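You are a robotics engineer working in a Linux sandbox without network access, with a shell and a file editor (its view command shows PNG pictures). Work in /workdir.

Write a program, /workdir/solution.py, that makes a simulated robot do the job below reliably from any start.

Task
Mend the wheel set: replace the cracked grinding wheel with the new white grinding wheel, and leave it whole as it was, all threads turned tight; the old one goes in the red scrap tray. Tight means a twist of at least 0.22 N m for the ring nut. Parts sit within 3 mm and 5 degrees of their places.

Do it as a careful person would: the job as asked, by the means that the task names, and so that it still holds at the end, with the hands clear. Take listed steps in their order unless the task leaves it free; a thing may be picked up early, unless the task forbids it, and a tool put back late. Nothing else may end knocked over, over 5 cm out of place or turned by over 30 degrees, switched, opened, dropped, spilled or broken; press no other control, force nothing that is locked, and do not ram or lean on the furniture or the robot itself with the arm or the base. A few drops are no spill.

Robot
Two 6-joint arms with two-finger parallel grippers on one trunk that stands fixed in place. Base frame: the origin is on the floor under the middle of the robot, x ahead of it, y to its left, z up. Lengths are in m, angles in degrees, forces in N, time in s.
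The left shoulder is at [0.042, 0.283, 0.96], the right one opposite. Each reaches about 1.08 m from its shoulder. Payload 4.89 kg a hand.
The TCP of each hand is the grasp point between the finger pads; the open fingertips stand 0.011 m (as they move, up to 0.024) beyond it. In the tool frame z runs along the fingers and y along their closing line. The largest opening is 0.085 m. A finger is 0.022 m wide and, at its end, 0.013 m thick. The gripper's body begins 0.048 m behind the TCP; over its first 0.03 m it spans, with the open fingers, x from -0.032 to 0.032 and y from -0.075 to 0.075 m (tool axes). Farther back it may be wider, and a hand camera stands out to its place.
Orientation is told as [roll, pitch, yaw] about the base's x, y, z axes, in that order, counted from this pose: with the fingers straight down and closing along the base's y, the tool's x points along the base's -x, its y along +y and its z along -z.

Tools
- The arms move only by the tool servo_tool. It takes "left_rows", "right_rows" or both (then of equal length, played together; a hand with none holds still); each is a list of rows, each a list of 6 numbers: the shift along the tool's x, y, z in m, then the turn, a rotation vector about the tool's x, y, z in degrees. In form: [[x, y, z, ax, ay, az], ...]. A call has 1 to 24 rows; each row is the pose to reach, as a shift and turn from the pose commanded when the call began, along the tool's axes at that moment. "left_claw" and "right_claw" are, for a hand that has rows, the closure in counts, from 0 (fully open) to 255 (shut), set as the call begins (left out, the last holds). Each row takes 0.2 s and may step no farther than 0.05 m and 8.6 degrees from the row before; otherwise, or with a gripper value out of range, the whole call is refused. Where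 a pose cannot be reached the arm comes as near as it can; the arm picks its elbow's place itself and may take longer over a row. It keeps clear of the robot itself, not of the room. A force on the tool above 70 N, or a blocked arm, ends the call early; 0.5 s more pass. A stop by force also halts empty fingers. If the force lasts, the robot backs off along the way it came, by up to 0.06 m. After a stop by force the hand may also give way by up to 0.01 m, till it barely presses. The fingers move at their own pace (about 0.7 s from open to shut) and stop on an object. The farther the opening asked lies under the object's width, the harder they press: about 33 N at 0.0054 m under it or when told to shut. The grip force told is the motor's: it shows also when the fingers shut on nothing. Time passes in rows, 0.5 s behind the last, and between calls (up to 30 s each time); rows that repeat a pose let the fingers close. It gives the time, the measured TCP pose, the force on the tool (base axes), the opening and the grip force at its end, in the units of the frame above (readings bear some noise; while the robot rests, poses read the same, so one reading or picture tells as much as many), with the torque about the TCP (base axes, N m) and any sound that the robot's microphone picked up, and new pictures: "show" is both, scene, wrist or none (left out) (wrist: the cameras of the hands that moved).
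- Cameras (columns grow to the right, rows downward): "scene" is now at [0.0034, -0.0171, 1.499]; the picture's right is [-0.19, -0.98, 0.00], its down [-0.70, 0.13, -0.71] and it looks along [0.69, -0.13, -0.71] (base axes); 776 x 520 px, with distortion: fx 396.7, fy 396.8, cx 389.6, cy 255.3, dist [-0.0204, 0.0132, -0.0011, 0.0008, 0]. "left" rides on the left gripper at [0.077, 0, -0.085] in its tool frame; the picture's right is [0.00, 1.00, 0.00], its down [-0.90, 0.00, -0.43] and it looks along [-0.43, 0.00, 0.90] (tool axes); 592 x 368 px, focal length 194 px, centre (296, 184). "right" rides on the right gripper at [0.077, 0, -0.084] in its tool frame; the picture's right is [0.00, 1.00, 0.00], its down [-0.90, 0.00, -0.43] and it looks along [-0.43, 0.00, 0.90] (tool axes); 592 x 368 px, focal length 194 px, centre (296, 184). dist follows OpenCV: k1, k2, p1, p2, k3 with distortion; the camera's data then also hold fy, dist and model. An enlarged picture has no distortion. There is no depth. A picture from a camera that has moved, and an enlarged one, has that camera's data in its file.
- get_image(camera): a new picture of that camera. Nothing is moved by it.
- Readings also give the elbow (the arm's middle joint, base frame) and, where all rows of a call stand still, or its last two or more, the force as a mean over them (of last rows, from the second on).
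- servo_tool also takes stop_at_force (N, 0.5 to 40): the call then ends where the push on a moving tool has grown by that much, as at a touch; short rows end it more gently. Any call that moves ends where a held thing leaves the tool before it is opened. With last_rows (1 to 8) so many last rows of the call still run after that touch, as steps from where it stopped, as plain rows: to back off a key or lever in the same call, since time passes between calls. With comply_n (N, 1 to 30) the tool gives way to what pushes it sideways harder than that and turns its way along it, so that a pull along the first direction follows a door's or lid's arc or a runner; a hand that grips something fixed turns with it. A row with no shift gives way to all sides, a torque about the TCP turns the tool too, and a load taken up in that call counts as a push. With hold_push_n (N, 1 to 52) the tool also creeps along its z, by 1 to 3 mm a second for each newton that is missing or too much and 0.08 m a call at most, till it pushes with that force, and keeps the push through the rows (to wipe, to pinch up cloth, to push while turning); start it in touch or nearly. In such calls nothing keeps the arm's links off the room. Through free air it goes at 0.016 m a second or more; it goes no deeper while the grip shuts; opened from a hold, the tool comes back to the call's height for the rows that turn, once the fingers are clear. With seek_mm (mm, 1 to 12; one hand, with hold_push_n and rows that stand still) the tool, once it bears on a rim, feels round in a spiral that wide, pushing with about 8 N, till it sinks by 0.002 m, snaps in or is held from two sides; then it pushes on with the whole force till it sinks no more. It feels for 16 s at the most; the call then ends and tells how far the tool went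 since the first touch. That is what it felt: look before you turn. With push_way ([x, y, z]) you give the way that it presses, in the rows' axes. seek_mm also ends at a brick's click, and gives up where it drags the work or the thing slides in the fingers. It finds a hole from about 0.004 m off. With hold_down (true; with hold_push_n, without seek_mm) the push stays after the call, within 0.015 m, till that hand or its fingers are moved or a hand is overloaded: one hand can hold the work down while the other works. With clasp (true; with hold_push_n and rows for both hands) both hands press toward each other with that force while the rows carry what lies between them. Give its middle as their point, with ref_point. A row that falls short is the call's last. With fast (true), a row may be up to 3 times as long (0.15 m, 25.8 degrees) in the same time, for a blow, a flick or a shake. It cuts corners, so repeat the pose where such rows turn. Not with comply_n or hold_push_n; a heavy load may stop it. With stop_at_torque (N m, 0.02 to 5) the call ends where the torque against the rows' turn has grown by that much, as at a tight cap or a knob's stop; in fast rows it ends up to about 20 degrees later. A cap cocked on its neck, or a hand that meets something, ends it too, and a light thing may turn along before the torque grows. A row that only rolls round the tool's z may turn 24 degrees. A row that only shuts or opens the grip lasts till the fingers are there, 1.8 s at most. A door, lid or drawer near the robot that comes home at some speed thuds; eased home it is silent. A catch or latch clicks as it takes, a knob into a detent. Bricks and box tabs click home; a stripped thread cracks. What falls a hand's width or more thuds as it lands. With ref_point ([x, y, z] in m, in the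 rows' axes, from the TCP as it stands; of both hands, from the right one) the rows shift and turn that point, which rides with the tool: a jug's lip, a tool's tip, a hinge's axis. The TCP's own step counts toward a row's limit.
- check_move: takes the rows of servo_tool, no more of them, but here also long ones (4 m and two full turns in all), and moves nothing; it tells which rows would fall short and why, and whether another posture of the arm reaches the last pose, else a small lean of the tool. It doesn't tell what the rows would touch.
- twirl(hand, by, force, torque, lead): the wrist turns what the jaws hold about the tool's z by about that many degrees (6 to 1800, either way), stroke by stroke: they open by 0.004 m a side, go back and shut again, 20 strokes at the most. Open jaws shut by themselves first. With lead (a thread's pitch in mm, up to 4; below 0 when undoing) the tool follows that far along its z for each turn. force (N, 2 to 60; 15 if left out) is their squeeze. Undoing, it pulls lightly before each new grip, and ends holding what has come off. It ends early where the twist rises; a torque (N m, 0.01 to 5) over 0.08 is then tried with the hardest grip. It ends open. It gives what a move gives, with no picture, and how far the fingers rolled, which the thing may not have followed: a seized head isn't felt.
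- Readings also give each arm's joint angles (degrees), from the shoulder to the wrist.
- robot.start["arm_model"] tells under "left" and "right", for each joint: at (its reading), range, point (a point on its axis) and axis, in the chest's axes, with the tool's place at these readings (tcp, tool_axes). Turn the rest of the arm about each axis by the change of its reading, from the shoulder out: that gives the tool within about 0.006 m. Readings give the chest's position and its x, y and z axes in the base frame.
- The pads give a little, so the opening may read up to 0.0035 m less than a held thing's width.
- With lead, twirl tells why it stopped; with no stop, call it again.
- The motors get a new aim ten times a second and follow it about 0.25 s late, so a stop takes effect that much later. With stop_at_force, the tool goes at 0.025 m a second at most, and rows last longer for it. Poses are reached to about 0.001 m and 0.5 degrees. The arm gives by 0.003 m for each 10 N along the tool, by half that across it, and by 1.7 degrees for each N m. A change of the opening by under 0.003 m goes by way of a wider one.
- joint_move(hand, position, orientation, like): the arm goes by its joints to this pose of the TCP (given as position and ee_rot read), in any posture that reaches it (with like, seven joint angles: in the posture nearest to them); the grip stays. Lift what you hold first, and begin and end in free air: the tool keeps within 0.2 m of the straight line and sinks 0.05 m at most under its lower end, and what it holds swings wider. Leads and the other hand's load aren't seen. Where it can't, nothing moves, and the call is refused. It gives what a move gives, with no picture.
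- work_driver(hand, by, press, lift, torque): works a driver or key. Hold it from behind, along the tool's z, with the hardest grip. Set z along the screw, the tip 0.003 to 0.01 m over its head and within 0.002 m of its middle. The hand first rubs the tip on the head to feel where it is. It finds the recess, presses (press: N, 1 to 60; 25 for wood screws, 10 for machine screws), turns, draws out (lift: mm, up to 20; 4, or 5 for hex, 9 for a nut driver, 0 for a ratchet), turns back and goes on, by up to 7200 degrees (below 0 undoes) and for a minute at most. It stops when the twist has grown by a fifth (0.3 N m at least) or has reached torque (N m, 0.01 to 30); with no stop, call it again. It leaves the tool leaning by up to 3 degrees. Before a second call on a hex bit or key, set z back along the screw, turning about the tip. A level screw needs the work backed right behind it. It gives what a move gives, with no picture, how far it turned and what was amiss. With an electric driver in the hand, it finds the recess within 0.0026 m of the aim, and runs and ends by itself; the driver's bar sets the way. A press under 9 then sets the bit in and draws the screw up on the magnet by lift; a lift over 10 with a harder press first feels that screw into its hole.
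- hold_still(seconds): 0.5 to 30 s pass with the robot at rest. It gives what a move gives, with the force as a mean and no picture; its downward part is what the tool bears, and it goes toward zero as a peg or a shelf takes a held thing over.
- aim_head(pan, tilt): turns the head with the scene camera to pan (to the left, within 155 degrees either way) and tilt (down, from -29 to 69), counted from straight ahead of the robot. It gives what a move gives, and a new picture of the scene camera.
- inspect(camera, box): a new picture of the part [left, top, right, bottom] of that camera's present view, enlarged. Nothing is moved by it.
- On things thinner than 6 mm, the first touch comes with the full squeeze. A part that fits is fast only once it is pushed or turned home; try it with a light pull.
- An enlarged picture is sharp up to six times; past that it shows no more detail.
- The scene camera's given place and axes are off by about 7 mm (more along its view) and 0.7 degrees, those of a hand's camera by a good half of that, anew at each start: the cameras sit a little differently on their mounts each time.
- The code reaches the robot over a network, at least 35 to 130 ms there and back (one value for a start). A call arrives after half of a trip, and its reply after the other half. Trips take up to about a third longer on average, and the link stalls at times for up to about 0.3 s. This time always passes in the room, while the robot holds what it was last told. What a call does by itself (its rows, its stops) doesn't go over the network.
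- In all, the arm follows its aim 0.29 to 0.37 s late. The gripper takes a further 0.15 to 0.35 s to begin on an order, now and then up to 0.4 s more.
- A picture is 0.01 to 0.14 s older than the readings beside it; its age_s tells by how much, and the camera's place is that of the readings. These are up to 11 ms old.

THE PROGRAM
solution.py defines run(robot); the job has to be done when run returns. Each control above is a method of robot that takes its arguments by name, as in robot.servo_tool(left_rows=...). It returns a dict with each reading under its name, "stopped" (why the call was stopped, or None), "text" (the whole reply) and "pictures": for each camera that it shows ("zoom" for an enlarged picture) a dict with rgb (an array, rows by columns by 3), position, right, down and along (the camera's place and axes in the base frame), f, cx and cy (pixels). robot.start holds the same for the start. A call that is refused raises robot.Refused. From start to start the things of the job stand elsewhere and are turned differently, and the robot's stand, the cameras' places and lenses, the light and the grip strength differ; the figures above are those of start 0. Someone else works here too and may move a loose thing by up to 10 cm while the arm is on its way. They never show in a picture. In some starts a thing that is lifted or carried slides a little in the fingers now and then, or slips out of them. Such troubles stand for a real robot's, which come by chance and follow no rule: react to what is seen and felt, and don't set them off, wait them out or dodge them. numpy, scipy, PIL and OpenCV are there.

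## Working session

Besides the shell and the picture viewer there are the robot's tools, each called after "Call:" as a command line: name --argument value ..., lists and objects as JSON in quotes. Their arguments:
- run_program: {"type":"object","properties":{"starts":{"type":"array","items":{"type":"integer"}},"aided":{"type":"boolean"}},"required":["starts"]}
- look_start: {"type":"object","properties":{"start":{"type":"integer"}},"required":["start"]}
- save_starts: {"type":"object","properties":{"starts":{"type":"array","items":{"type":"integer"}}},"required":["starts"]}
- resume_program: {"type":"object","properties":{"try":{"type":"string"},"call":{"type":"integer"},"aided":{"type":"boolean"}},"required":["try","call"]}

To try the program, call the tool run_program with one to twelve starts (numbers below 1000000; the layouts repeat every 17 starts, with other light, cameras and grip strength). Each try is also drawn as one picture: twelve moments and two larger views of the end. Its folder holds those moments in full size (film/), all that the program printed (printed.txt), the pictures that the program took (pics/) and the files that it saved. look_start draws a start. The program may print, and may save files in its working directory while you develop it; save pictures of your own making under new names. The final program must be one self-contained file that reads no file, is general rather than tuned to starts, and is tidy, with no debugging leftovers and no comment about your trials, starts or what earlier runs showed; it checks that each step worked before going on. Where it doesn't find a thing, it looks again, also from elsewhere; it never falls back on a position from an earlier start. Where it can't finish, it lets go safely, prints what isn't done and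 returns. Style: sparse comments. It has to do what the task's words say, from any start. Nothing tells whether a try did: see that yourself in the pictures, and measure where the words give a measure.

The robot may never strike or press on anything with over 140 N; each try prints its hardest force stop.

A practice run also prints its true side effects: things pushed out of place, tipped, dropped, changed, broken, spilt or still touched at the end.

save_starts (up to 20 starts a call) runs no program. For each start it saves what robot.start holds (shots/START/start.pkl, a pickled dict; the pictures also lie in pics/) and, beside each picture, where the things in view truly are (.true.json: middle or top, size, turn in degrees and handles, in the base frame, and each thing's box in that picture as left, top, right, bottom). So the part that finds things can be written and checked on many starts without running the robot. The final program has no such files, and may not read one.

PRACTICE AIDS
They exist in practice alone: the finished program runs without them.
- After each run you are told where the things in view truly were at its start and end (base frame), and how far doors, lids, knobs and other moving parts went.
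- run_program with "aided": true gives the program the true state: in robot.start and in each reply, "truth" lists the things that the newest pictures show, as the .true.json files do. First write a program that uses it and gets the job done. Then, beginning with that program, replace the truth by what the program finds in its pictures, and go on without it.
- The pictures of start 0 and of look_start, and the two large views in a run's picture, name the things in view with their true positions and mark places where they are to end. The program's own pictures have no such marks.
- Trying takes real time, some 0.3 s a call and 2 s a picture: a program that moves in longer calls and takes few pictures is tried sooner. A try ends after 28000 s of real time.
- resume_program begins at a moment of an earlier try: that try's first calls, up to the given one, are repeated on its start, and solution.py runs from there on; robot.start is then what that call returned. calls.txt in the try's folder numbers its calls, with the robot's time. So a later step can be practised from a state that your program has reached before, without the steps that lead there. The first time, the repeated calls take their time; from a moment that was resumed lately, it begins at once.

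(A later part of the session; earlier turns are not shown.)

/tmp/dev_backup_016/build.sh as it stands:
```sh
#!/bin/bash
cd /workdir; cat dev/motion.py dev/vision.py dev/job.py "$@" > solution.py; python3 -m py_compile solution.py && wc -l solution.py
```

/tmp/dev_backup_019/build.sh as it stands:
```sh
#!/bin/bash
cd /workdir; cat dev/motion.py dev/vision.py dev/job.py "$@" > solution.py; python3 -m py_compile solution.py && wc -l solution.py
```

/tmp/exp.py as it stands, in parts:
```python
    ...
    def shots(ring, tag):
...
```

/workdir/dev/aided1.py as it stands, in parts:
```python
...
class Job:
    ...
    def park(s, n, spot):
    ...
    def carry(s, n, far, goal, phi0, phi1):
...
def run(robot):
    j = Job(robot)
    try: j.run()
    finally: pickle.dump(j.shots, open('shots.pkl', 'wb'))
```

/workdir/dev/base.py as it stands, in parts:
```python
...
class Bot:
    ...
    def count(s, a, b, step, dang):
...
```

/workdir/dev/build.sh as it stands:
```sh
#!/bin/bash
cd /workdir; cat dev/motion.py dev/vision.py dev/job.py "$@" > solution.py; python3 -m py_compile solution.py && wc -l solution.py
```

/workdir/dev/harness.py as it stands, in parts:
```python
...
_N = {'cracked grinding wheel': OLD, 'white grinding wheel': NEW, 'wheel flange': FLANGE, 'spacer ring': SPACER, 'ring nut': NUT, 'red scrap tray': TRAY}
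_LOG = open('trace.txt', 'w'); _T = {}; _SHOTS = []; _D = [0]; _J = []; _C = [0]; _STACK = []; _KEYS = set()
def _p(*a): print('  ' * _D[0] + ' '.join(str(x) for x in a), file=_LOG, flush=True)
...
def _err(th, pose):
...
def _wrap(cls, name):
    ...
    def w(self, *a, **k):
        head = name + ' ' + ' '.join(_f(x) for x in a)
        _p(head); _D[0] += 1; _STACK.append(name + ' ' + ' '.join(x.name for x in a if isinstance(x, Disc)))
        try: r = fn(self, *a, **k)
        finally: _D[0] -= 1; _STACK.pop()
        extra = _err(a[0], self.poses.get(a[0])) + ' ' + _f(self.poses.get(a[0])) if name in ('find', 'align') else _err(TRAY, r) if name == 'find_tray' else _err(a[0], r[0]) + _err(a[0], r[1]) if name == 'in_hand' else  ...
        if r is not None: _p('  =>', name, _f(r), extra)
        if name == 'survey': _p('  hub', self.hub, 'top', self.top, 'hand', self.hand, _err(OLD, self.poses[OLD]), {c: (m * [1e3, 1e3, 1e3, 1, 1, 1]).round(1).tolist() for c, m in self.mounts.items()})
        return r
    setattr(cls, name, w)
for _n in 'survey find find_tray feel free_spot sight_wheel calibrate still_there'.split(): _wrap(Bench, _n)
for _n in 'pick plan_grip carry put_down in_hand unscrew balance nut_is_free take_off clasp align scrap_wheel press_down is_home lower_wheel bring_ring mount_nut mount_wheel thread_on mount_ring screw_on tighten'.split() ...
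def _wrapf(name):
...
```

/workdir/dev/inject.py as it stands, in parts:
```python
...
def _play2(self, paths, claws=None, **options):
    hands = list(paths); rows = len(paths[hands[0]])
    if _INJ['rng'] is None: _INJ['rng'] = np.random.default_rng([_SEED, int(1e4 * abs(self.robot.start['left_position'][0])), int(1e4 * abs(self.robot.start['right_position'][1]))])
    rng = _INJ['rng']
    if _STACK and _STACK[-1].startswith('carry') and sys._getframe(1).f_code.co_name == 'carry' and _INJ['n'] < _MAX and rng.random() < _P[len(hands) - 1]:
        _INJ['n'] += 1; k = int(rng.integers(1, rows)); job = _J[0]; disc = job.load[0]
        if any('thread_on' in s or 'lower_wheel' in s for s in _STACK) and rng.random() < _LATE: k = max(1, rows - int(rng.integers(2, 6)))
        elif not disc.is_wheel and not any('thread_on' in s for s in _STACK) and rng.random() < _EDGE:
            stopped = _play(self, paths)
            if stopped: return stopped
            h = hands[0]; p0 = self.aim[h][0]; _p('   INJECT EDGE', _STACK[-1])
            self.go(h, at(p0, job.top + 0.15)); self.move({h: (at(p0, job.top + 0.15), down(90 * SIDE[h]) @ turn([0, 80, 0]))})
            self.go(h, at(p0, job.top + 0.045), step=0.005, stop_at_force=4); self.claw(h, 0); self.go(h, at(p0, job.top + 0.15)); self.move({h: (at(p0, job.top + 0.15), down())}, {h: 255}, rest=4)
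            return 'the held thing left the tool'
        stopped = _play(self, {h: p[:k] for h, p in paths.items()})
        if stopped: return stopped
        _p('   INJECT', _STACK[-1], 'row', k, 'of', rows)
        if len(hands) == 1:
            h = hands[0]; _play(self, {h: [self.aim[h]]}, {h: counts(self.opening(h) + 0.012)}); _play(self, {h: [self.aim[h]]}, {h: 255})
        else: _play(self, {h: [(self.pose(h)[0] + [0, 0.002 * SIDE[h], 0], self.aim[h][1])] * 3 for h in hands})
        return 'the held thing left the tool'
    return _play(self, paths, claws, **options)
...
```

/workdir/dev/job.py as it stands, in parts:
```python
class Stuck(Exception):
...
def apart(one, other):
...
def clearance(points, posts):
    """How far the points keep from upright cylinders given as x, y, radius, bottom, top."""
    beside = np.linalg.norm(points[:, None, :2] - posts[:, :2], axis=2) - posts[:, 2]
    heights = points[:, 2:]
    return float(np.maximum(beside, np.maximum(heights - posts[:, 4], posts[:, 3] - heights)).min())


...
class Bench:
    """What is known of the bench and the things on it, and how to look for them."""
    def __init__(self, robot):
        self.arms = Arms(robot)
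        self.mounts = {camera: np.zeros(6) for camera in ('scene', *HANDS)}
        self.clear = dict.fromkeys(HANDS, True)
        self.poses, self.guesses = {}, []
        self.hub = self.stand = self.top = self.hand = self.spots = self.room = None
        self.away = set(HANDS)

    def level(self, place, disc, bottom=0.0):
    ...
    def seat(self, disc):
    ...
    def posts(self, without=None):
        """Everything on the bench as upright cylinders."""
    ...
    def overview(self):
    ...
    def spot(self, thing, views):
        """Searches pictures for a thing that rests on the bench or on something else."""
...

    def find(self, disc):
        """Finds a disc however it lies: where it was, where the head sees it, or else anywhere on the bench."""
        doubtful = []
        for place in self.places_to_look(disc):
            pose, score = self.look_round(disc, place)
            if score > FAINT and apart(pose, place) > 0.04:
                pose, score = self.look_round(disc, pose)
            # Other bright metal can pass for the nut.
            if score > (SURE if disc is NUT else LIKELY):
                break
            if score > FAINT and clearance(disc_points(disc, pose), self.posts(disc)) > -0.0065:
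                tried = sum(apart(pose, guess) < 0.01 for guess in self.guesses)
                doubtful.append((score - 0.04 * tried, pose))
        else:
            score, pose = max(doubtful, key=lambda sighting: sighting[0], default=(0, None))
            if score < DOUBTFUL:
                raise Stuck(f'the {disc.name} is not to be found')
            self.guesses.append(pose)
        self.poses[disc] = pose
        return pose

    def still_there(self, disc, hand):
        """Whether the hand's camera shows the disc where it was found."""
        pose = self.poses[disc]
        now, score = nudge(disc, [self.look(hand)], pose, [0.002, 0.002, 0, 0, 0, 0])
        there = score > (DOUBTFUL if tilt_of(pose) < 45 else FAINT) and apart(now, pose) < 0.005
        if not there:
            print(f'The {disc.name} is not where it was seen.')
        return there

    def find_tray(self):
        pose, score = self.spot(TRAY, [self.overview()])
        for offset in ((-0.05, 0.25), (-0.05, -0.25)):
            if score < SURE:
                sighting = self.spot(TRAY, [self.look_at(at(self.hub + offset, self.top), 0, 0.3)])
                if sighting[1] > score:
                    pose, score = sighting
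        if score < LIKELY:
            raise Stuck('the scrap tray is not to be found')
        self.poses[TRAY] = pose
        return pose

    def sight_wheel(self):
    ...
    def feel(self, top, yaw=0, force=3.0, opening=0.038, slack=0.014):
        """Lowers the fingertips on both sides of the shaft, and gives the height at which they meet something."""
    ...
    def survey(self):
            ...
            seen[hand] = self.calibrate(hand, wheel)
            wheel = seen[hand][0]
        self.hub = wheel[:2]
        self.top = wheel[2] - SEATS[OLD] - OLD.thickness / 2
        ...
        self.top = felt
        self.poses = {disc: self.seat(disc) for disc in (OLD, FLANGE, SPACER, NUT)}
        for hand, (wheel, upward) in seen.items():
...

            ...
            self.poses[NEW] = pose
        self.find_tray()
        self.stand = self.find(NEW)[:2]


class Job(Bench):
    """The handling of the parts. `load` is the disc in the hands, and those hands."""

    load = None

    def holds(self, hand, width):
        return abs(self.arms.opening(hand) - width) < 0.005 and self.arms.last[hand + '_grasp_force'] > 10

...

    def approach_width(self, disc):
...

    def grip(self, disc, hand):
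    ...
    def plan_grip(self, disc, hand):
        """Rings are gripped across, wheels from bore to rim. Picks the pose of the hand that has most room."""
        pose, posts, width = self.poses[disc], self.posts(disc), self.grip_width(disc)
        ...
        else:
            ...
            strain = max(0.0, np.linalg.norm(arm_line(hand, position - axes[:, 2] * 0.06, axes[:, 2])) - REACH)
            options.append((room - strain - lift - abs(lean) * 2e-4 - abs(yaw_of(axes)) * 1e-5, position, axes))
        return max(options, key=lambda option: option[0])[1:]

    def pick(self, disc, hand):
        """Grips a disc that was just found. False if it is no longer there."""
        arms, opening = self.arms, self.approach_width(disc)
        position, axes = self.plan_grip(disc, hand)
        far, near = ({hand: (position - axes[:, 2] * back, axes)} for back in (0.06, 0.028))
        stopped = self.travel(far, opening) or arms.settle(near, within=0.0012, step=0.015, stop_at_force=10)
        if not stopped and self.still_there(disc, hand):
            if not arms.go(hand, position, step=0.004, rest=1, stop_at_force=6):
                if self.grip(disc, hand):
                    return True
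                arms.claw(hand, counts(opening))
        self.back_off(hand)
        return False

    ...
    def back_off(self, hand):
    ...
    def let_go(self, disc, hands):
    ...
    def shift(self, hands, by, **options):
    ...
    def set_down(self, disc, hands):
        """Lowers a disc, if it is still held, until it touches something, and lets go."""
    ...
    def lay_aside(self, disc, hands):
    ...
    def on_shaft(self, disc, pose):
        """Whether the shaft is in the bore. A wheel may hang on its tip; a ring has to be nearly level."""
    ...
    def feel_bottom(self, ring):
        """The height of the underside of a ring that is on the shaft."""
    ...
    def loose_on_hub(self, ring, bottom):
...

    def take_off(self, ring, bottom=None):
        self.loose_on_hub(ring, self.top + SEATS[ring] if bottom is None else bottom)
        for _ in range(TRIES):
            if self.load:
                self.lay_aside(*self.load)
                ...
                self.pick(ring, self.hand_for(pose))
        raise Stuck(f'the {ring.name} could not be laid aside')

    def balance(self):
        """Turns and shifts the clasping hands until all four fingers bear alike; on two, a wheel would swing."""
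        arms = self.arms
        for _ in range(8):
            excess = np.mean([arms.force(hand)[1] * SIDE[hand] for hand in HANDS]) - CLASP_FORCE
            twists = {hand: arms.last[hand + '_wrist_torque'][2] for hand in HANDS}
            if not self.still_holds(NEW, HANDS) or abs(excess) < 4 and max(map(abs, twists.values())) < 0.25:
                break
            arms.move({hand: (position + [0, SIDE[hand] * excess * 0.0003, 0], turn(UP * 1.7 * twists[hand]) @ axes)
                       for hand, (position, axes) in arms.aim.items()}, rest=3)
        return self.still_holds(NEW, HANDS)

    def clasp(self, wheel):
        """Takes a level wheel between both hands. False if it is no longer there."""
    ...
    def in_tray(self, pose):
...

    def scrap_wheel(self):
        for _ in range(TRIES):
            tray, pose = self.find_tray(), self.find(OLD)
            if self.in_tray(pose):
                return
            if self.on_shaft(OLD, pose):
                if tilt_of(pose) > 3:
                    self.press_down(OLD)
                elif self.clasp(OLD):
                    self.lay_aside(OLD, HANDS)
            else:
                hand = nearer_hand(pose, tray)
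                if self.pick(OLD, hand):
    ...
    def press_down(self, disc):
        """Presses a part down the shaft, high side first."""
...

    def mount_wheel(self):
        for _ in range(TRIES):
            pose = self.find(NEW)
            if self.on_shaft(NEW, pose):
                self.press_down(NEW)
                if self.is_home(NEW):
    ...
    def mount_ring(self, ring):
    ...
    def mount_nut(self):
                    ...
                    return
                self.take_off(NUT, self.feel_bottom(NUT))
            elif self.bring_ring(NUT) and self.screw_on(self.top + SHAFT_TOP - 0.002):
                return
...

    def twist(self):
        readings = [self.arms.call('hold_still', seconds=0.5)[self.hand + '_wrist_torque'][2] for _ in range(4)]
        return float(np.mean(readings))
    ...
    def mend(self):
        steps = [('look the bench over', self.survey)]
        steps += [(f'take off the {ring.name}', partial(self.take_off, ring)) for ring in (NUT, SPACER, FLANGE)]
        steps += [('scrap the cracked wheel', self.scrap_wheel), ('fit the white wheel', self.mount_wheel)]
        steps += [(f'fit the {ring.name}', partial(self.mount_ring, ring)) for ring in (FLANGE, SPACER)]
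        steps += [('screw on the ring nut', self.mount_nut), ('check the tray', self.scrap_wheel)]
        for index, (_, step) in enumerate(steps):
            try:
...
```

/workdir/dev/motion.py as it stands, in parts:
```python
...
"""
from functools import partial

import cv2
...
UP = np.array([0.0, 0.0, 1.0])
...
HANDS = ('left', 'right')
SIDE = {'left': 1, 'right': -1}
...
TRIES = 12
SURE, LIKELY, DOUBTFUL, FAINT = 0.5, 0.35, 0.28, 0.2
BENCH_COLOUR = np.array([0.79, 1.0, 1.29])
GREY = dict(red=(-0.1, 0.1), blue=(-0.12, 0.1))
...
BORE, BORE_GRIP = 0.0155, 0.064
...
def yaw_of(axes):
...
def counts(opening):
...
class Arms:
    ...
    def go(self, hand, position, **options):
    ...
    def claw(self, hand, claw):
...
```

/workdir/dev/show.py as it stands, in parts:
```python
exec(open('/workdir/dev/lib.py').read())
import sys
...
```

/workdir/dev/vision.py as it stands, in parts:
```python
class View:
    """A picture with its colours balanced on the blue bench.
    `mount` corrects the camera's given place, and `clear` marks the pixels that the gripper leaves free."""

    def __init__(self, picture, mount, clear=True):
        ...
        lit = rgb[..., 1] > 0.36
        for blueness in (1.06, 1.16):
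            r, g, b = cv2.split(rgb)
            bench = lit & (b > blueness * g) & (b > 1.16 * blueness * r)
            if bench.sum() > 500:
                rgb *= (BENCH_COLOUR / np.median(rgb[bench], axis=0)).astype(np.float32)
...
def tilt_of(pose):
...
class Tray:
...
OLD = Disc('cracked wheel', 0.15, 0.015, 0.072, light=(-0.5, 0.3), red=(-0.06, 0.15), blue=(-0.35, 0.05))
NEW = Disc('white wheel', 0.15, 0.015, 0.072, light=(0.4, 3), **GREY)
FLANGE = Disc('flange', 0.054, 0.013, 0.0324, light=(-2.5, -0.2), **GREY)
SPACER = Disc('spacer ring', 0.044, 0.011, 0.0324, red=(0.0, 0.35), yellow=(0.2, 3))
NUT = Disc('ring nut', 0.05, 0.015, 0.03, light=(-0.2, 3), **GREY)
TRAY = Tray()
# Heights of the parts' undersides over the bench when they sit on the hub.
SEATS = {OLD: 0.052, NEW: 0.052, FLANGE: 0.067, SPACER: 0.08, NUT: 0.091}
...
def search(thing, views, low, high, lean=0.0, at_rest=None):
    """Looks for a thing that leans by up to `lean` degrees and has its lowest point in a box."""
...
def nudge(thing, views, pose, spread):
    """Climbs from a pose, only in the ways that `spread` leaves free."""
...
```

```bash
cd /workdir; cat > /tmp/t18.py <<'EOF'
import glob,sys,re
exec(open('/workdir/dev/lib.py').read()); src=open('/workdir/dev/job.py').read()
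src=src.replace("return max(options, key=lambda option: option[0])[1:]","return max(options, key=lambda option: option[0])").replace("position, axes))\n        return max","position, axes, room, strain, lean))\n        return max").replace("heights)).min())","heights)).min(initial=1))")
exec(src)
BY={d.name:d for d in (OLD,NEW,FLANGE,SPACER,NUT,TRAY)}
out=[]
for f in sorted(glob.glob('/workdir/runs/02[0127]_*/shots.pkl')):
    S=pickle.load(open(f,'rb')); T=open(f.replace('shots.pkl','trace.txt')).read()
    for i,s in enumerate(S):
        tags=s['tag'].split('/')
        if len(tags)<2 or not tags[-2].startswith('pick'): continue
        d=BY[tags[-2][5:]]; j=Job.__new__(Job); j.poses={BY[k]:v for k,v in s['poses'].items()}; j.hub,j.top,j.stand=s['hub'],s['top'],s['stand']; j.blocked=[]
        res=re.search(r'pic %d \w+\n.*?=> pick (\w+)'%i,T,re.S)[1]
        sc,p,a,room,strain,lean=j.plan_grip(d,s['cam']); out.append((round(room*1e3,1),round(strain*1e3,1),lean,res,d.name,f.split('/')[3],i,round(apart(j.poses[d],j.hub),3),round(j.poses[d][2]-j.top,3),round(tilt_of(j.poses[d]))))
print(len(out))
for o in sorted(out)[:22]: print(o)
print([o for o in out if o[3]=='False'])
j.poses={NEW:j.seat(NEW)}
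for r in (0.045,0.055,0.065,0.075,0.085,0.1):
    j.poses[NUT]=j.level(j.hub+[-r,0],NUT,0.012*(r<0.06)); print(r,np.round(j.plan_grip(NUT,'right')[3:],4))
EOF
OMP_NUM_THREADS=1 timeout 560 python3 /tmp/t18.py
```

```text
367
(-7.5, 0.0, -35, 'False', 'ring nut', '027_start64', 78, 0.147, np.float64(0.024), 90)
(1.2, 0.0, 0, 'True', 'flange', '022_start63', 78, 0.198, np.float64(0.027), 75)
(1.6, 0.0, 0, 'True', 'cracked wheel', '020_start39', 60, 0.24, np.float64(0.048), 0)
(3.3, 0.0, 0, 'True', 'flange', '021_start43', 21, 0.238, np.float64(0.013), 13)
(4.2, 0.0, 0, 'True', 'spacer ring', '022_start52', 27, 0.158, np.float64(0.012), 14)
(4.5, 0.0, 0, 'True', 'flange', '021_start45', 23, 0.141, np.float64(0.006), 0)
(5.1, 0.0, 0, 'True', 'flange', '021_start45', 26, 0.254, np.float64(0.006), 0)
(6.2, 0.0, 0, 'True', 'flange', '020_start37', 21, 0.288, np.float64(0.006), 0)
(6.3, 0.0, 0, 'True', 'spacer ring', '027_start67', 23, 0.15, np.float64(0.013), 22)
(7.1, 0.0, 0, 'True', 'flange', '020_start34', 21, 0.304, np.float64(0.006), 0)
(7.2, 0.0, 0, 'True', 'cracked wheel', '027_start69', 37, 0.161, np.float64(0.034), 17)
(7.4, 0.0, -35, 'True', 'flange', '021_start43', 24, 0.23, np.float64(0.006), 0)
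(9.1, 0.0, 0, 'True', 'flange', '027_start68', 26, 0.099, np.float64(0.006), 0)
(9.2, 0.0, 0, 'True', 'spacer ring', '021_start48', 70, 0.068, np.float64(0.071), 3)
(9.3, 0.0, 0, 'True', 'cracked wheel', '020_start33', 35, 0.168, np.float64(0.036), 23)
(9.6, 0.0, 0, 'True', 'spacer ring', '020_start41', 19, 0.196, np.float64(0.016), 33)
(9.6, 0.0, 0, 'True', 'spacer ring', '027_start74', 19, 0.061, np.float64(0.072), 1)
(9.8, 0.0, 0, 'True', 'flange', '027_start68', 29, 0.134, np.float64(0.006), 0)
(9.9, 0.0, 0, 'False', 'ring nut', '022_start55', 19, 0.097, np.float64(0.007), 0)
(9.9, 0.0, 0, 'True', 'ring nut', '020_start33', 98, 0.149, np.float64(0.007), 0)
(9.9, 0.0, 0, 'True', 'ring nut', '020_start34', 86, 0.136, np.float64(0.007), 0)
(9.9, 0.0, 0, 'True', 'ring nut', '020_start38', 70, 0.159, np.float64(0.007), 0)
[(10.0, 0.0, 0, 'False', 'cracked wheel', '020_start34', 38, 0.147, np.float64(0.007), 0), (10.0, 0.0, 0, 'False', 'spacer ring', '022_start54', 61, 0.272, np.float64(0.005), 0), (9.9, 0.0, 0, 'False', 'ring nut', '022_start55', 19, 0.097, np.float64(0.007), 0), (10.0, 0.0, 0, 'False', 'cracked wheel', '022_start62', 37, 0.152, np.float64(0.007), 0), (-7.5, 0.0, -35, 'False', 'ring nut', '027_start64', 78, 0.147, np.float64(0.024), 90), (10.0, np.float64(0.9), 0, 'False', 'ring nut', '027_start64', 138, 0.005, np.float64(0.097), 4), (10.0, 0.0, 0, 'False', 'cracked wheel', '027_start67', 40, 0.152, np.float64(0.007), 0), (10.0, 0.0, 0, 'False', 'cracked wheel', '027_start67', 45, 0.152, np.float64(0.007), 0), (10.0, 0.0, 0, 'False', 'cracked wheel', '027_start67', 50, 0.152, np.float64(0.007), 0), (10.0, 0.0, 0, 'False', 'cracked wheel', '027_start67', 55, 0.152, np.float64(0.007), 0), (10.0, 0.0, 0, 'False', 'cracked wheel', '027_start67', 60, 0.152, np.float64(0.007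), 0), (10.0, 0.0, 0, 'False', 'cracked wheel', '027_start67', 65, 0.152, np.float64(0.007), 0), (10.0, 0.0, 0, 'False', 'cracked wheel', '027_start67', 70, 0.152, np.float64(0.007), 0), (10.0, 0.0, 0, 'False', 'cracked wheel', '027_start67', 75, 0.152, np.float64(0.007), 0), (10.0, 0.0, 0, 'False', 'cracked wheel', '027_start67', 80, 0.152, np.float64(0.007), 0), (10.0, 0.0, 0, 'False', 'cracked wheel', '027_start67', 85, 0.152, np.float64(0.007), 0), (10.0, 0.0, 0, 'False', 'cracked wheel', '027_start67', 90, 0.152, np.float64(0.007), 0), (10.0, 0.0, 0, 'False', 'cracked wheel', '027_start70', 37, 0.133, np.float64(0.007), 0)]
0.045 [-0.007  0.     0.   ]
0.055 [-0.007  0.     0.   ]
0.065 [  0.0047   0.     -35.    ]
0.075 [  0.0099   0.     -35.    ]
0.085 [0.0073 0.     0.    ]
0.1 [0.0099 0.     0.    ]
```

```bash
cd /workdir; cp dev/job.py dev/job_027.py; python3 - <<'EOF'
def edit(path, pairs):
    s=open(path).read()
    for old,new in pairs:
        assert s.count(old)==1, (s.count(old), old)
        s=s.replace(old,new)
    open(path,'w').write(s)

edit('dev/vision.py', [
("""        for blueness in (1.06, 1.16):
            r, g, b = cv2.split(rgb)
            bench = lit & (b > blueness * g) & (b > 1.16 * blueness * r)
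""","""        for blueness, hue in ((1.24, 0.77), (1.35, 0.92)):
            r, g, b = cv2.split(rgb)
            bench = lit & (b > blueness * r) & (b * r > hue * g * g)
"""),
('''    """A picture with its colours balanced on the blue bench.
''','''    """A picture with its colours balanced on the blue bench, first roughly and then closely.
'''),
("TRAY = Tray()\n", "RINGS = FLANGE, SPACER, NUT\nTRAY = Tray()\n"),
])

edit('dev/job.py', [
("heights - posts[:, 4], posts[:, 3] - heights)).min())", "heights - posts[:, 4], posts[:, 3] - heights)).min(initial=1))"),
("self.poses, self.guesses = {}, []", "self.poses, self.guesses = {}, {}"),
('''    def find(self, disc):
        """Finds a disc however it lies: where it was, where the head sees it, or else anywhere on the bench."""
        doubtful = []
''','''    def locate(self, disc):
        """Finds a disc however it lies: where it was, where the head sees it, or else anywhere on the bench."""
        doubtful, guesses = [], self.guesses.pop(disc, [])
'''),
('''                tried = sum(apart(pose, guess) < 0.01 for guess in self.guesses)
''','''                tried = sum(apart(pose, guess) < 0.01 for guess in guesses)
'''),
('''            if score < DOUBTFUL:
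                raise Stuck(f'the {disc.name} is not to be found')
            self.guesses.append(pose)
        self.poses[disc] = pose
        return pose
''','''            if score < DOUBTFUL or len(guesses) == 3:
                self.poses.pop(disc, None)
                raise Stuck(f'the {disc.name} is not to be found')
            self.guesses[disc] = guesses + [pose]
        self.poses[disc] = pose
        return pose

    def find(self, disc):
        """Finds the tray, any other loose part that the head camera no longer shows at its place, and then the disc."""
        view = self.overview()
        self.find_tray(view)
        for other, pose in list(self.poses.items()):
            loose = other not in (disc, TRAY) and apart(pose, self.hub) > BORE
            if loose and nudge(other, [view], pose, SIDEWAYS)[1] < 0.42:
                with suppress(Stuck):
                    self.locate(other)
        return self.locate(disc)
'''),
("pose, [0.002, 0.002, 0, 0, 0, 0])", "pose, SIDEWAYS)"),
('''    def find_tray(self):
        pose, score = self.spot(TRAY, [self.overview()])
''','''    def find_tray(self, view):
        pose, score = self.spot(TRAY, [view])
'''),
('''        self.poses[TRAY] = pose
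        return pose
''','''        self.poses[TRAY] = pose
'''),
("self.poses = {disc: self.seat(disc) for disc in (OLD, FLANGE, SPACER, NUT)}", "self.poses = {disc: self.seat(disc) for disc in (OLD, *RINGS)}"),
('''        self.find_tray()
        self.stand = self.find(NEW)[:2]
''','''        self.stand = self.find(NEW)[:2]
'''),
('''    """The handling of the parts. `load` is the disc in the hands, and those hands."""

    load = None
''','''    """The handling of the parts. `load` is the disc in the hands, and those hands."""

    def __init__(self, robot):
        super().__init__(robot)
        self.load, self.blocked, self.strays = None, [], []
'''),
('''Picks the pose of the hand that has most room."""''', '''Gives the room that the best grip has, and its pose."""'''),
('''            options.append((room - strain - lift - abs(lean) * 2e-4 - abs(yaw_of(axes)) * 1e-5, position, axes))
''','''            tried = sum(apart(position, place) < 0.02 and abs(axes[:, 1] @ way) > 0.9 for place, way in self.blocked)
            merit = room - strain - lift - tried * 0.004 - abs(lean) * 2e-4 - abs(yaw_of(axes)) * 1e-5
            options.append((merit, room, position, axes))
'''),
('''        """Grips a disc that was just found. False if it is no longer there."""
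        arms, opening = self.arms, self.approach_width(disc)
        position, axes = self.plan_grip(disc, hand)
''','''        """Grips a disc that was just found. False if it is no longer there or the fingers cannot get at it."""
        arms, opening = self.arms, self.approach_width(disc)
        room, position, axes = self.plan_grip(disc, hand)
        if room < -0.005:
            return False
'''),
('''            if not arms.go(hand, position, step=0.004, rest=1, stop_at_force=6):
                if self.grip(disc, hand):
                    return True
                arms.claw(hand, counts(opening))
        self.back_off(hand)
''','''            stopped = arms.go(hand, position, step=0.004, rest=1, stop_at_force=6)
            if not stopped and self.grip(disc, hand):
                return True
            arms.claw(hand, counts(opening))
        if stopped:
            self.blocked.append((position, axes[:, 1]))
        self.back_off(hand)
'''),
('''    def take_off(self, ring, bottom=None):
        self.loose_on_hub(ring, self.top + SEATS[ring] if bottom is None else bottom)
        for _ in range(TRIES):
''','''    def park(self, ring):
        for _ in range(TRIES):
'''),
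('''        raise Stuck(f'the {ring.name} could not be laid aside')
''','''        raise Stuck(f'the {ring.name} could not be laid aside')

    def take_off(self, ring):
        """Lays a ring aside. One that falls out of sight or reach is left until the wheel is off the hub."""
        seat = self.top + SEATS[ring]
        self.loose_on_hub(ring, seat)
        try:
            self.park(ring)
        except Stuck:
            if self.load or self.feel(seat) > seat + 0.003:
                raise
            self.strays.append(ring)
'''),
('''    def scrap_wheel(self):
        for _ in range(TRIES):
            tray, pose = self.find_tray(), self.find(OLD)
            if self.in_tray(pose):
                return
            if self.on_shaft(OLD, pose):
                if tilt_of(pose) > 3:
                    self.press_down(OLD)
                elif self.clasp(OLD):
                    self.lay_aside(OLD, HANDS)
            else:
''','''    def lift_off(self, wheel):
        if tilt_of(self.poses[wheel]) > 3:
            self.press_down(wheel)
        elif self.clasp(wheel):
            self.lay_aside(wheel, HANDS)

    def scrap_wheel(self):
        for _ in range(TRIES):
            pose, tray = self.find(OLD), self.poses[TRAY]
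            if self.in_tray(pose):
                return
            if self.on_shaft(OLD, pose):
                self.lift_off(OLD)
            else:
'''),
('''    def mount_wheel(self):
        for _ in range(TRIES):
''','''    def mount_wheel(self):
        while self.strays:
            self.park(self.strays.pop())
        for _ in range(TRIES):
'''),
('''                self.take_off(NUT, self.feel_bottom(NUT))
''','''                self.park(NUT)
'''),
('''    def twist(self):
''','''    def fit(self, ring):
        """Mounts a ring. If that fails it may lie under the wheel, so the hub is cleared and built up once more."""
        mount = self.mount_nut if ring is NUT else partial(self.mount_ring, ring)
        try:
            mount()
        except Stuck as trouble:
            top, below = self.top + SEATS[ring], RINGS[:RINGS.index(ring)]
            if self.load or self.feel(top) > top + 0.003:
                raise
            print(f'Clearing the hub, since {trouble}.')
            self.strays.append(ring)
            for other in reversed(below):
                self.take_off(other)
            for _ in range(TRIES):
                if not self.on_shaft(NEW, self.find(NEW)):
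                    break
                self.lift_off(NEW)
            self.mount_wheel()
            for other in below:
                self.mount_ring(other)
            mount()

    def twist(self):
'''),
('''partial(self.take_off, ring)) for ring in (NUT, SPACER, FLANGE)]''', '''partial(self.take_off, ring)) for ring in reversed(RINGS)]'''),
('''        steps += [(f'fit the {ring.name}', partial(self.mount_ring, ring)) for ring in (FLANGE, SPACER)]
        steps += [('screw on the ring nut', self.mount_nut), ('check the tray', self.scrap_wheel)]
''','''        steps += [(f'fit the {ring.name}', partial(self.fit, ring)) for ring in RINGS]
        steps += [('check the tray', self.scrap_wheel)]
'''),
])
edit('dev/motion.py', [
("from functools import partial\n", "from contextlib import suppress\nfrom functools import partial\n"),
("BENCH_COLOUR = ", "SIDEWAYS = 0.002, 0.002, 0, 0, 0, 0\nBENCH_COLOUR = "),
])
edit('dev/harness.py', [
("if name in ('find', 'align') else _err(TRAY, r) if name == 'find_tray' else", "if name in ('locate', 'align') else"),
("'survey find find_tray feel", "'survey find locate feel"),
("nut_is_free take_off clasp", "nut_is_free take_off park fit lift_off clasp"),
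("        if r is not None: _p('  =>'", "        if r is not None and name != 'find': _p('  =>'"),
])
EOF
sed -i 's/=> find/=> locate/g' dev/inj.sh; dev/build.sh; python3 dev/lint.py; awk 'length>120' solution.py; python3 /tmp/t15.py; python3 /tmp/t13.py
```

```text
1323 solution.py
undefined []
unused globals [None, '_', 'run']
unused attrs {'yellow'}
sag {'poses'}
outline {'ups'}
('own', True) 77 red -0.007 0.024 blue -0.011 0.026
('yellow', True) 77 red -0.007 0.034 blue -0.011 0.037
('green', True) 77 red -0.008 0.009 blue -0.011 0.008
('pink', True) 77 red -0.007 0.039 blue -0.009 0.04
('blue', True) 77 red -0.205 0.016 blue -0.008 0.228
('cyan', True) 77 red -0.008 0.009 blue -0.011 0.008
('violet', True) 77 red -0.007 0.026 blue -0.011 0.027
('own', False) 78 red -0.006 0.027 blue -0.026 0.008
('yellow', False) 78 red -0.006 0.027 blue -0.026 0.007
('green', False) 78 red -0.006 0.027 blue -0.026 0.008
('pink', False) 78 red -0.006 0.027 blue -0.026 0.008
('blue', False) 78 red -0.006 0.027 blue -0.025 0.008
('cyan', False) 78 red -0.006 0.027 blue -0.026 0.008
('violet', False) 78 red -0.006 0.027 blue -0.026 0.008
50 bench 1442 [ 64.  86. 112.] rgb [[194.9949 194.7886 162.1169]] [('light', np.float32(0.504)), ('red', np.float32(-0.01)), ('blue', np.float32(-0.023))] [[1. 1. 1. 1. 1. 1. 1. 1. 1. 1. 1. 1.]]
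51 bench 1450 [ 72.  96. 125.] rgb [[216.8625 216.3712 180.6649]] [('light', np.float32(0.501)), ('red', np.float32(-0.011)), ('blue', np.float32(-0.02))] [[1. 1. 1. 1. 1. 1. 1. 1. 1. 1. 1. 1.]]
52 bench 1352 [ 58.  79. 104.] rgb [[189.8111 189.8114 157.9659]] [('light', np.float32(0.44)), ('red', np.float32(0.015)), ('blue', np.float32(-0.027))] [[1.   1.   0.67 0.84 0.93 1.   1.   1.   1.   1.   1.   1.  ]]
53 bench 1432 [ 68.  91. 119.] rgb [[203.7992 203.4567 169.4004]] [('light', np.float32(0.498)), ('red', np.float32(-0.011)), ('blue', np.float32(-0.022))] [[1. 1. 1. 1. 1. 1. 1. 1. 1. 1. 1. 1.]]
```

```bash
cd /workdir; cat > dev/hide.py <<'EOF'


# ---- practice only: misplaces rings behind the program's back ----
_H = dict(done=False)
def _mode(job):
    if 'mode' not in _H:
        rng = np.random.default_rng([7, int(1e4 * abs(job.arms.robot.start['left_position'][0])), int(1e4 * abs(job.arms.robot.start['right_position'][1]))])
        _H.update(mode=['under', 'under', 'blind', 'shift'][rng.integers(4)], ring=RINGS[rng.integers(3)], way=rng.uniform(0, 2 * np.pi)); print('PRACTICE', _H['mode'], _H['ring'].name)
    return _H['mode']
def _misplace(job, goal, yaw):
    ring = _H['ring']; _H['done'] = True; belief = job.find(ring).copy(); _p('   INJECT misplace', ring.name, goal)
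    for _ in range(4):
        if job.pick(ring, job.hand) and job.carry(ring, [job.hand], goal, yaw):
            job.shift([job.hand], UP * (goal[2] - job.poses[ring][2] - 0.002), step=0.002, rest=1, stop_at_force=4); job.let_go(ring, [job.hand]); break
        if job.load: job.set_down(*job.load)
        job.find(ring)
    job.poses[ring] = belief
_lower, _scrap, _spot = Job.lower_wheel, Job.scrap_wheel, Bench.spot
def _lower2(self):
    if _mode(self) == 'under' and not _H['done']:
        ring = _H['ring']; side = SIDE[self.hand]
        _misplace(self, self.level(self.hub + [0, side * (0.024 + ring.radius)], ring, 0.012), 90 * side); self.locate(NEW)
    return _lower(self)
def _scrap2(self):
    if _mode(self) == 'shift' and not _H['done']:
        _misplace(self, self.level(self.hub + [-0.15, 0.07 * SIDE[self.hand]], _H['ring']), 0)
    return _scrap(self)
def _spot2(self, thing, views):
    if _mode(self) == 'blind' and thing is _H['ring'] and apart(self.poses[OLD], self.hub) < 0.01: return self.level(self.hub, thing), 0.0
    return _spot(self, thing, views)
Job.lower_wheel, Job.scrap_wheel, Bench.spot = _lower2, _scrap2, _spot2
EOF
dev/build.sh dev/harness.py dev/inject.py
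```

```text
1419 solution.py
```

Call:
run_program --starts '[64,67,72]' --aided true

```text
start 64: the program ran to its end; ended at 3012 s after 1010 calls; force stops 0; side effects: none; picture: runs/028_start64/film.png
truly, at the start (base frame, m): wheel hub middle [0.868, 0.03, 0.791], turned -90.0 degrees; white grinding wheel middle [0.868, -0.21, 0.767], turned -90.0 degrees; wheel flange middle [0.868, 0.03, 0.793], turned -90.0 degrees; spacer ring middle [0.868, 0.03, 0.805], turned -90.0 degrees; ring nut middle [0.868, 0.03, 0.819], turned -90.0 degrees; cracked grinding wheel middle [0.868, 0.03, 0.779], turned -90.0 degrees; wheel scrap top [0.868, 0.29, 0.724], turned -90.0 degrees; red scrap tray middle [0.868, 0.29, 0.735], turned -90.0 degrees
truly, at the end (base frame, m): wheel hub middle [0.868, 0.03, 0.791], turned -93.0 degrees; white grinding wheel middle [0.868, 0.03, 0.779], turned -94.0 degrees; wheel flange middle [0.868, 0.03, 0.793], turned -126.0 degrees; spacer ring middle [0.868, 0.03, 0.805], turned -106.0 degrees; ring nut middle [0.868, 0.03, 0.819], turned -15.0 degrees; cracked grinding wheel middle [0.867, 0.29, 0.731], turned -88.0 degrees; wheel scrap top [0.868, 0.29, 0.724], turned -90.0 degrees
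The ring nut has slipped from the grip.
The ring nut has slipped from the grip.
The ring nut is not where it was seen.
The ring nut is not where it was seen.
The spacer ring has slipped from the grip.
The white wheel is on, the ring nut is tight and the cracked wheel is in the tray.
calls 1010 pics 343 time 3012.4

start 67: the program ran to its end; ended at 1058 s after 479 calls; force stops 0; side effects: none; picture: runs/028_start67/film.png
truly, at the start (base frame, m): wheel hub middle [0.868, -0.07, 0.791], turned -90.0 degrees; white grinding wheel middle [0.868, -0.31, 0.767], turned -90.0 degrees; wheel flange middle [0.868, -0.07, 0.793], turned -90.0 degrees; spacer ring middle [0.868, -0.07, 0.805], turned -90.0 degrees; ring nut middle [0.868, -0.07, 0.819], turned -90.0 degrees; cracked grinding wheel middle [0.868, -0.07, 0.779], turned -90.0 degrees; wheel scrap top [0.868, 0.19, 0.724], turned -90.0 degrees
truly, at the end (base frame, m): wheel hub middle [0.868, -0.07, 0.791], turned -93.0 degrees; white grinding wheel middle [0.868, -0.07, 0.779], turned -90.0 degrees; wheel flange middle [0.868, -0.07, 0.793], turned -86.0 degrees; spacer ring middle [0.868, -0.07, 0.805], turned -5.0 degrees; ring nut middle [0.868, -0.07, 0.819], turned -41.0 degrees; cracked grinding wheel middle [0.867, 0.188, 0.731], turned -88.0 degrees; wheel scrap top [0.868, 0.19, 0.724], turned -90.0 degrees
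The spacer ring has slipped from the grip.
The flange is not where it was seen.
The flange has slipped from the grip.
The white wheel is on, the ring nut is tight and the cracked wheel is in the tray.
calls 479 pics 100 time 1057.8

start 72: the program ran to its end; ended at 967 s after 430 calls; force stops 0; side effects: none; picture: runs/028_start72/film.png
truly, at the start (base frame, m): wheel hub middle [0.718, -0.02, 0.791], turned -90.0 degrees; white grinding wheel middle [0.718, -0.26, 0.767], turned -90.0 degrees; wheel flange middle [0.718, -0.02, 0.793], turned -90.0 degrees; spacer ring middle [0.718, -0.02, 0.805], turned -90.0 degrees; ring nut middle [0.718, -0.02, 0.819], turned -90.0 degrees; cracked grinding wheel middle [0.718, -0.02, 0.779], turned -90.0 degrees; wheel scrap top [0.718, 0.24, 0.724], turned -90.0 degrees; red scrap tray middle [0.718, 0.24, 0.735], turned -90.0 degrees
truly, at the end (base frame, m): wheel hub middle [0.718, -0.02, 0.791], turned -93.0 degrees; white grinding wheel middle [0.718, -0.02, 0.779], turned -91.0 degrees; wheel flange middle [0.718, -0.02, 0.793], turned -91.0 degrees; spacer ring middle [0.718, -0.02, 0.805], turned -20.0 degrees; ring nut middle [0.718, -0.02, 0.819], turned 139.0 degrees; cracked grinding wheel middle [0.7, 0.213, 0.731], turned -87.0 degrees; wheel scrap top [0.718, 0.24, 0.724], turned -90.0 degrees; red scrap tray middle [0.718, 0.24, 0.735], turned -90.0 degrees
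The ring nut has slipped from the grip.
The spacer ring has slipped from the grip.
The cracked wheel has slipped from the grip.
The white wheel is on, the ring nut is tight and the cracked wheel is in the tray.
calls 430 pics 86 time 966.8
```

```bash
cd /workdir; dev/build.sh dev/harness.py dev/hide.py
```

```text
1422 solution.py
```

Call:
run_program --starts '[75,76,77,78,79,80,81,82]' --aided true

```text
start 75: the program ran to its end; ended at 1130 s after 524 calls; force stops 0; side effects: none; picture: runs/029_start75/film.png
truly, at the start (base frame, m): wheel hub middle [0.868, -0.07, 0.791], turned -90.0 degrees; white grinding wheel middle [0.868, -0.31, 0.767], turned -90.0 degrees; wheel flange middle [0.868, -0.07, 0.793], turned -90.0 degrees; spacer ring middle [0.868, -0.07, 0.805], turned -90.0 degrees; ring nut middle [0.868, -0.07, 0.819], turned -90.0 degrees; cracked grinding wheel middle [0.868, -0.07, 0.779], turned -90.0 degrees; wheel scrap top [0.868, 0.19, 0.724], turned -90.0 degrees
truly, at the end (base frame, m): wheel hub middle [0.868, -0.07, 0.791], turned -93.0 degrees; white grinding wheel middle [0.868, -0.07, 0.779], turned -93.0 degrees; wheel flange middle [0.868, -0.07, 0.793], turned -78.0 degrees; spacer ring middle [0.868, -0.07, 0.805], turned -91.0 degrees; ring nut middle [0.868, -0.07, 0.819], turned -155.0 degrees; cracked grinding wheel middle [0.859, 0.189, 0.731], turned -89.0 degrees; wheel scrap top [0.868, 0.19, 0.724], turned -90.0 degrees
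PRACTICE blind flange
The flange is not where it was seen.
The white wheel is on, the ring nut is tight and the cracked wheel is in the tray.
calls 524 pics 121 time 1129.6

start 76: the program ran to its end; ended at 2141 s after 912 calls; force stops 0; side effects: none; picture: runs/029_start76/film.png
truly, at the start (base frame, m): wheel hub middle [0.868, -0.07, 0.791], turned -90.0 degrees; white grinding wheel middle [0.868, -0.31, 0.767], turned -90.0 degrees; wheel flange middle [0.868, -0.07, 0.793], turned -90.0 degrees; spacer ring middle [0.868, -0.07, 0.805], turned -90.0 degrees; ring nut middle [0.868, -0.07, 0.819], turned -90.0 degrees; cracked grinding wheel middle [0.868, -0.07, 0.779], turned -90.0 degrees; wheel scrap top [0.868, 0.19, 0.724], turned -90.0 degrees
truly, at the end (base frame, m): wheel hub middle [0.868, -0.07, 0.791], turned -93.0 degrees; white grinding wheel middle [0.868, -0.07, 0.779], turned -93.0 degrees; wheel flange middle [0.868, -0.07, 0.793], turned -76.0 degrees; spacer ring middle [0.868, -0.07, 0.805], turned 103.0 degrees; ring nut middle [0.868, -0.07, 0.819], turned -27.0 degrees; cracked grinding wheel middle [0.864, 0.191, 0.731], turned -87.0 degrees; wheel scrap top [0.868, 0.19, 0.724], turned -90.0 degrees
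PRACTICE under spacer ring
Clearing the hub, since the spacer ring is not to be found.
The white wheel is on, the ring nut is tight and the cracked wheel is in the tray.
calls 912 pics 225 time 2141.2

start 77: the program ran to its end; ended at 1769 s after 779 calls; force stops 0; side effects: none; picture: runs/029_start77/film.png
truly, at the start (base frame, m): wheel hub middle [0.718, -0.02, 0.791], turned -90.0 degrees; white grinding wheel middle [0.718, -0.26, 0.767], turned -90.0 degrees; wheel flange middle [0.718, -0.02, 0.793], turned -90.0 degrees; spacer ring middle [0.718, -0.02, 0.805], turned -90.0 degrees; ring nut middle [0.718, -0.02, 0.819], turned -90.0 degrees; cracked grinding wheel middle [0.718, -0.02, 0.779], turned -90.0 degrees; wheel scrap top [0.718, 0.24, 0.724], turned -90.0 degrees; red scrap tray middle [0.718, 0.24, 0.735], turned -90.0 degrees
truly, at the end (base frame, m): wheel hub middle [0.718, -0.02, 0.791], turned -93.0 degrees; white grinding wheel middle [0.718, -0.02, 0.779], turned -93.0 degrees; wheel flange middle [0.718, -0.02, 0.793], turned -80.0 degrees; spacer ring middle [0.718, -0.02, 0.805], turned -86.0 degrees; ring nut middle [0.718, -0.02, 0.819], turned -30.0 degrees; cracked grinding wheel middle [0.718, 0.241, 0.731], turned -89.0 degrees; wheel scrap top [0.718, 0.24, 0.724], turned -90.0 degrees; red scrap tray middle [0.718, 0.24, 0.735], turned -90.0 degrees
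PRACTICE under spacer ring
The cracked wheel is not where it was seen.
The cracked wheel has slipped from the grip.
Clearing the hub, since the spacer ring is not to be found.
The white wheel is on, the ring nut is tight and the cracked wheel is in the tray.
calls 779 pics 214 time 1769.4

start 78: the program ran to its end; ended at 2132 s after 883 calls; force stops 0; side effects: none; picture: runs/029_start78/film.png
truly, at the start (base frame, m): wheel hub middle [0.818, -0.02, 0.791], turned -90.0 degrees; white grinding wheel middle [0.818, -0.26, 0.767], turned -90.0 degrees; wheel flange middle [0.818, -0.02, 0.793], turned -90.0 degrees; spacer ring middle [0.818, -0.02, 0.805], turned -90.0 degrees; ring nut middle [0.818, -0.02, 0.819], turned -90.0 degrees; cracked grinding wheel middle [0.818, -0.02, 0.779], turned -90.0 degrees; wheel scrap top [0.818, 0.24, 0.724], turned -90.0 degrees; red scrap tray middle [0.818, 0.24, 0.735], turned -90.0 degrees
truly, at the end (base frame, m): wheel hub middle [0.818, -0.02, 0.791], turned -93.0 degrees; white grinding wheel middle [0.818, -0.02, 0.779], turned -93.0 degrees; wheel flange middle [0.818, -0.02, 0.793], turned -84.0 degrees; spacer ring middle [0.818, -0.02, 0.805], turned 167.0 degrees; ring nut middle [0.818, -0.02, 0.819], turned -26.0 degrees; cracked grinding wheel middle [0.812, 0.237, 0.731], turned -88.0 degrees; wheel scrap top [0.818, 0.24, 0.724], turned -90.0 degrees
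PRACTICE under spacer ring
The white wheel is not where it was seen.
Clearing the hub, since the spacer ring is not to be found.
The spacer ring has slipped from the grip.
The white wheel is on, the ring nut is tight and the cracked wheel is in the tray.
calls 883 pics 240 time 2132.2

start 79: the program ran to its end; ended at 980 s after 443 calls; force stops 0; side effects: none; picture: runs/029_start79/film.png
truly, at the start (base frame, m): wheel hub middle [0.718, -0.07, 0.791], turned -90.0 degrees; white grinding wheel middle [0.718, -0.31, 0.767], turned -90.0 degrees; wheel flange middle [0.718, -0.07, 0.793], turned -90.0 degrees; spacer ring middle [0.718, -0.07, 0.805], turned -90.0 degrees; ring nut middle [0.718, -0.07, 0.819], turned -90.0 degrees; cracked grinding wheel middle [0.718, -0.07, 0.779], turned -90.0 degrees; wheel scrap top [0.718, 0.19, 0.724], turned -90.0 degrees; red scrap tray middle [0.718, 0.19, 0.735], turned -90.0 degrees
truly, at the end (base frame, m): wheel hub middle [0.718, -0.07, 0.791], turned -87.0 degrees; white grinding wheel middle [0.718, -0.31, 0.767], turned -90.0 degrees; wheel flange middle [0.574, -0.305, 0.737], turned -87.0 degrees; spacer ring middle [0.573, -0.306, 0.725], turned -87.0 degrees; ring nut middle [0.607, -0.225, 0.727], turned 149.0 degrees; cracked grinding wheel middle [0.718, -0.07, 0.779], turned -87.0 degrees; wheel scrap top [0.718, 0.19, 0.724], turned -90.0 degrees; red scrap tray middle [0.718, 0.19, 0.735], turned -90.0 degrees
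PRACTICE blind spacer ring
Stopped: the flange could not be laid aside. Not done: take off the flange, scrap the cracked wheel, fit the white wheel, fit the flange, fit the spacer ring, fit the ring nut, check the tray.
calls 443 pics 122 time 980.3

start 80: the program ran to its end; ended at 1208 s after 584 calls; force stops 0; side effects: none; picture: runs/029_start80/film.png
truly, at the start (base frame, m): wheel hub middle [0.768, 0.03, 0.791], turned -90.0 degrees; white grinding wheel middle [0.768, -0.21, 0.767], turned -90.0 degrees; wheel flange middle [0.768, 0.03, 0.793], turned -90.0 degrees; spacer ring middle [0.768, 0.03, 0.805], turned -90.0 degrees; ring nut middle [0.768, 0.03, 0.819], turned -90.0 degrees; cracked grinding wheel middle [0.768, 0.03, 0.779], turned -90.0 degrees; wheel scrap top [0.768, 0.29, 0.724], turned -90.0 degrees
truly, at the end (base frame, m): wheel hub middle [0.768, 0.03, 0.791], turned -93.0 degrees; white grinding wheel middle [0.768, 0.03, 0.779], turned -93.0 degrees; wheel flange middle [0.768, 0.03, 0.793], turned -90.0 degrees; spacer ring middle [0.768, 0.03, 0.805], turned -79.0 degrees; ring nut middle [0.768, 0.03, 0.819], turned -164.0 degrees; cracked grinding wheel middle [0.768, 0.293, 0.731], turned -89.0 degrees; wheel scrap top [0.768, 0.29, 0.724], turned -90.0 degrees; red scrap tray middle [0.768, 0.29, 0.735], turned -90.0 degrees
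PRACTICE blind flange
The spacer ring is not where it was seen.
The white wheel is on, the ring nut is tight and the cracked wheel is in the tray.
calls 584 pics 126 time 1208.3

start 81: the program ran to its end; ended at 986 s after 469 calls; force stops 0; side effects: none; picture: runs/029_start81/film.png
truly, at the start (base frame, m): wheel hub middle [0.868, 0.03, 0.791], turned -90.0 degrees; white grinding wheel middle [0.868, -0.21, 0.767], turned -90.0 degrees; wheel flange middle [0.868, 0.03, 0.793], turned -90.0 degrees; spacer ring middle [0.868, 0.03, 0.805], turned -90.0 degrees; ring nut middle [0.868, 0.03, 0.819], turned -90.0 degrees; cracked grinding wheel middle [0.868, 0.03, 0.779], turned -90.0 degrees; wheel scrap top [0.868, 0.29, 0.724], turned -90.0 degrees; red scrap tray middle [0.868, 0.29, 0.735], turned -90.0 degrees
truly, at the end (base frame, m): wheel hub middle [0.868, 0.03, 0.791], turned -93.0 degrees; white grinding wheel middle [0.868, 0.03, 0.779], turned -93.0 degrees; wheel flange middle [0.868, 0.03, 0.793], turned -77.0 degrees; spacer ring middle [0.868, 0.03, 0.805], turned -97.0 degrees; ring nut middle [0.868, 0.03, 0.819], turned -26.0 degrees; cracked grinding wheel middle [0.869, 0.287, 0.731], turned -87.0 degrees; wheel scrap top [0.868, 0.29, 0.724], turned -90.0 degrees
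PRACTICE shift flange
The spacer ring is not where it was seen.
The white wheel is on, the ring nut is tight and the cracked wheel is in the tray.
calls 469 pics 99 time 985.7

start 82: the program ran to its end; ended at 3263 s after 1138 calls; force stops 0; side effects: none; picture: runs/029_start82/film.png
truly, at the start (base frame, m): wheel hub middle [0.768, 0.03, 0.791], turned -90.0 degrees; white grinding wheel middle [0.768, -0.21, 0.767], turned -90.0 degrees; wheel flange middle [0.768, 0.03, 0.793], turned -90.0 degrees; spacer ring middle [0.768, 0.03, 0.805], turned -90.0 degrees; ring nut middle [0.768, 0.03, 0.819], turned -90.0 degrees; cracked grinding wheel middle [0.768, 0.03, 0.779], turned -90.0 degrees; wheel scrap top [0.768, 0.29, 0.724], turned -90.0 degrees; red scrap tray middle [0.768, 0.29, 0.735], turned -90.0 degrees
truly, at the end (base frame, m): wheel hub middle [0.768, 0.03, 0.791], turned -93.0 degrees; white grinding wheel middle [0.768, 0.03, 0.779], turned -95.0 degrees; wheel flange middle [0.768, 0.03, 0.793], turned -102.0 degrees; spacer ring middle [0.768, 0.03, 0.805], turned -91.0 degrees; ring nut middle [0.768, 0.03, 0.819], turned 140.0 degrees; cracked grinding wheel middle [0.766, 0.287, 0.731], turned -87.0 degrees; wheel scrap top [0.768, 0.29, 0.724], turned -90.0 degrees; red scrap tray middle [0.768, 0.29, 0.735], turned -90.0 degrees
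PRACTICE under ring nut
The ring nut is not where it was seen.
The ring nut is not where it was seen.
Clearing the hub, since the ring nut is not to be found.
The white wheel is on, the ring nut is tight and the cracked wheel is in the tray.
calls 1138 pics 367 time 3262.9
```

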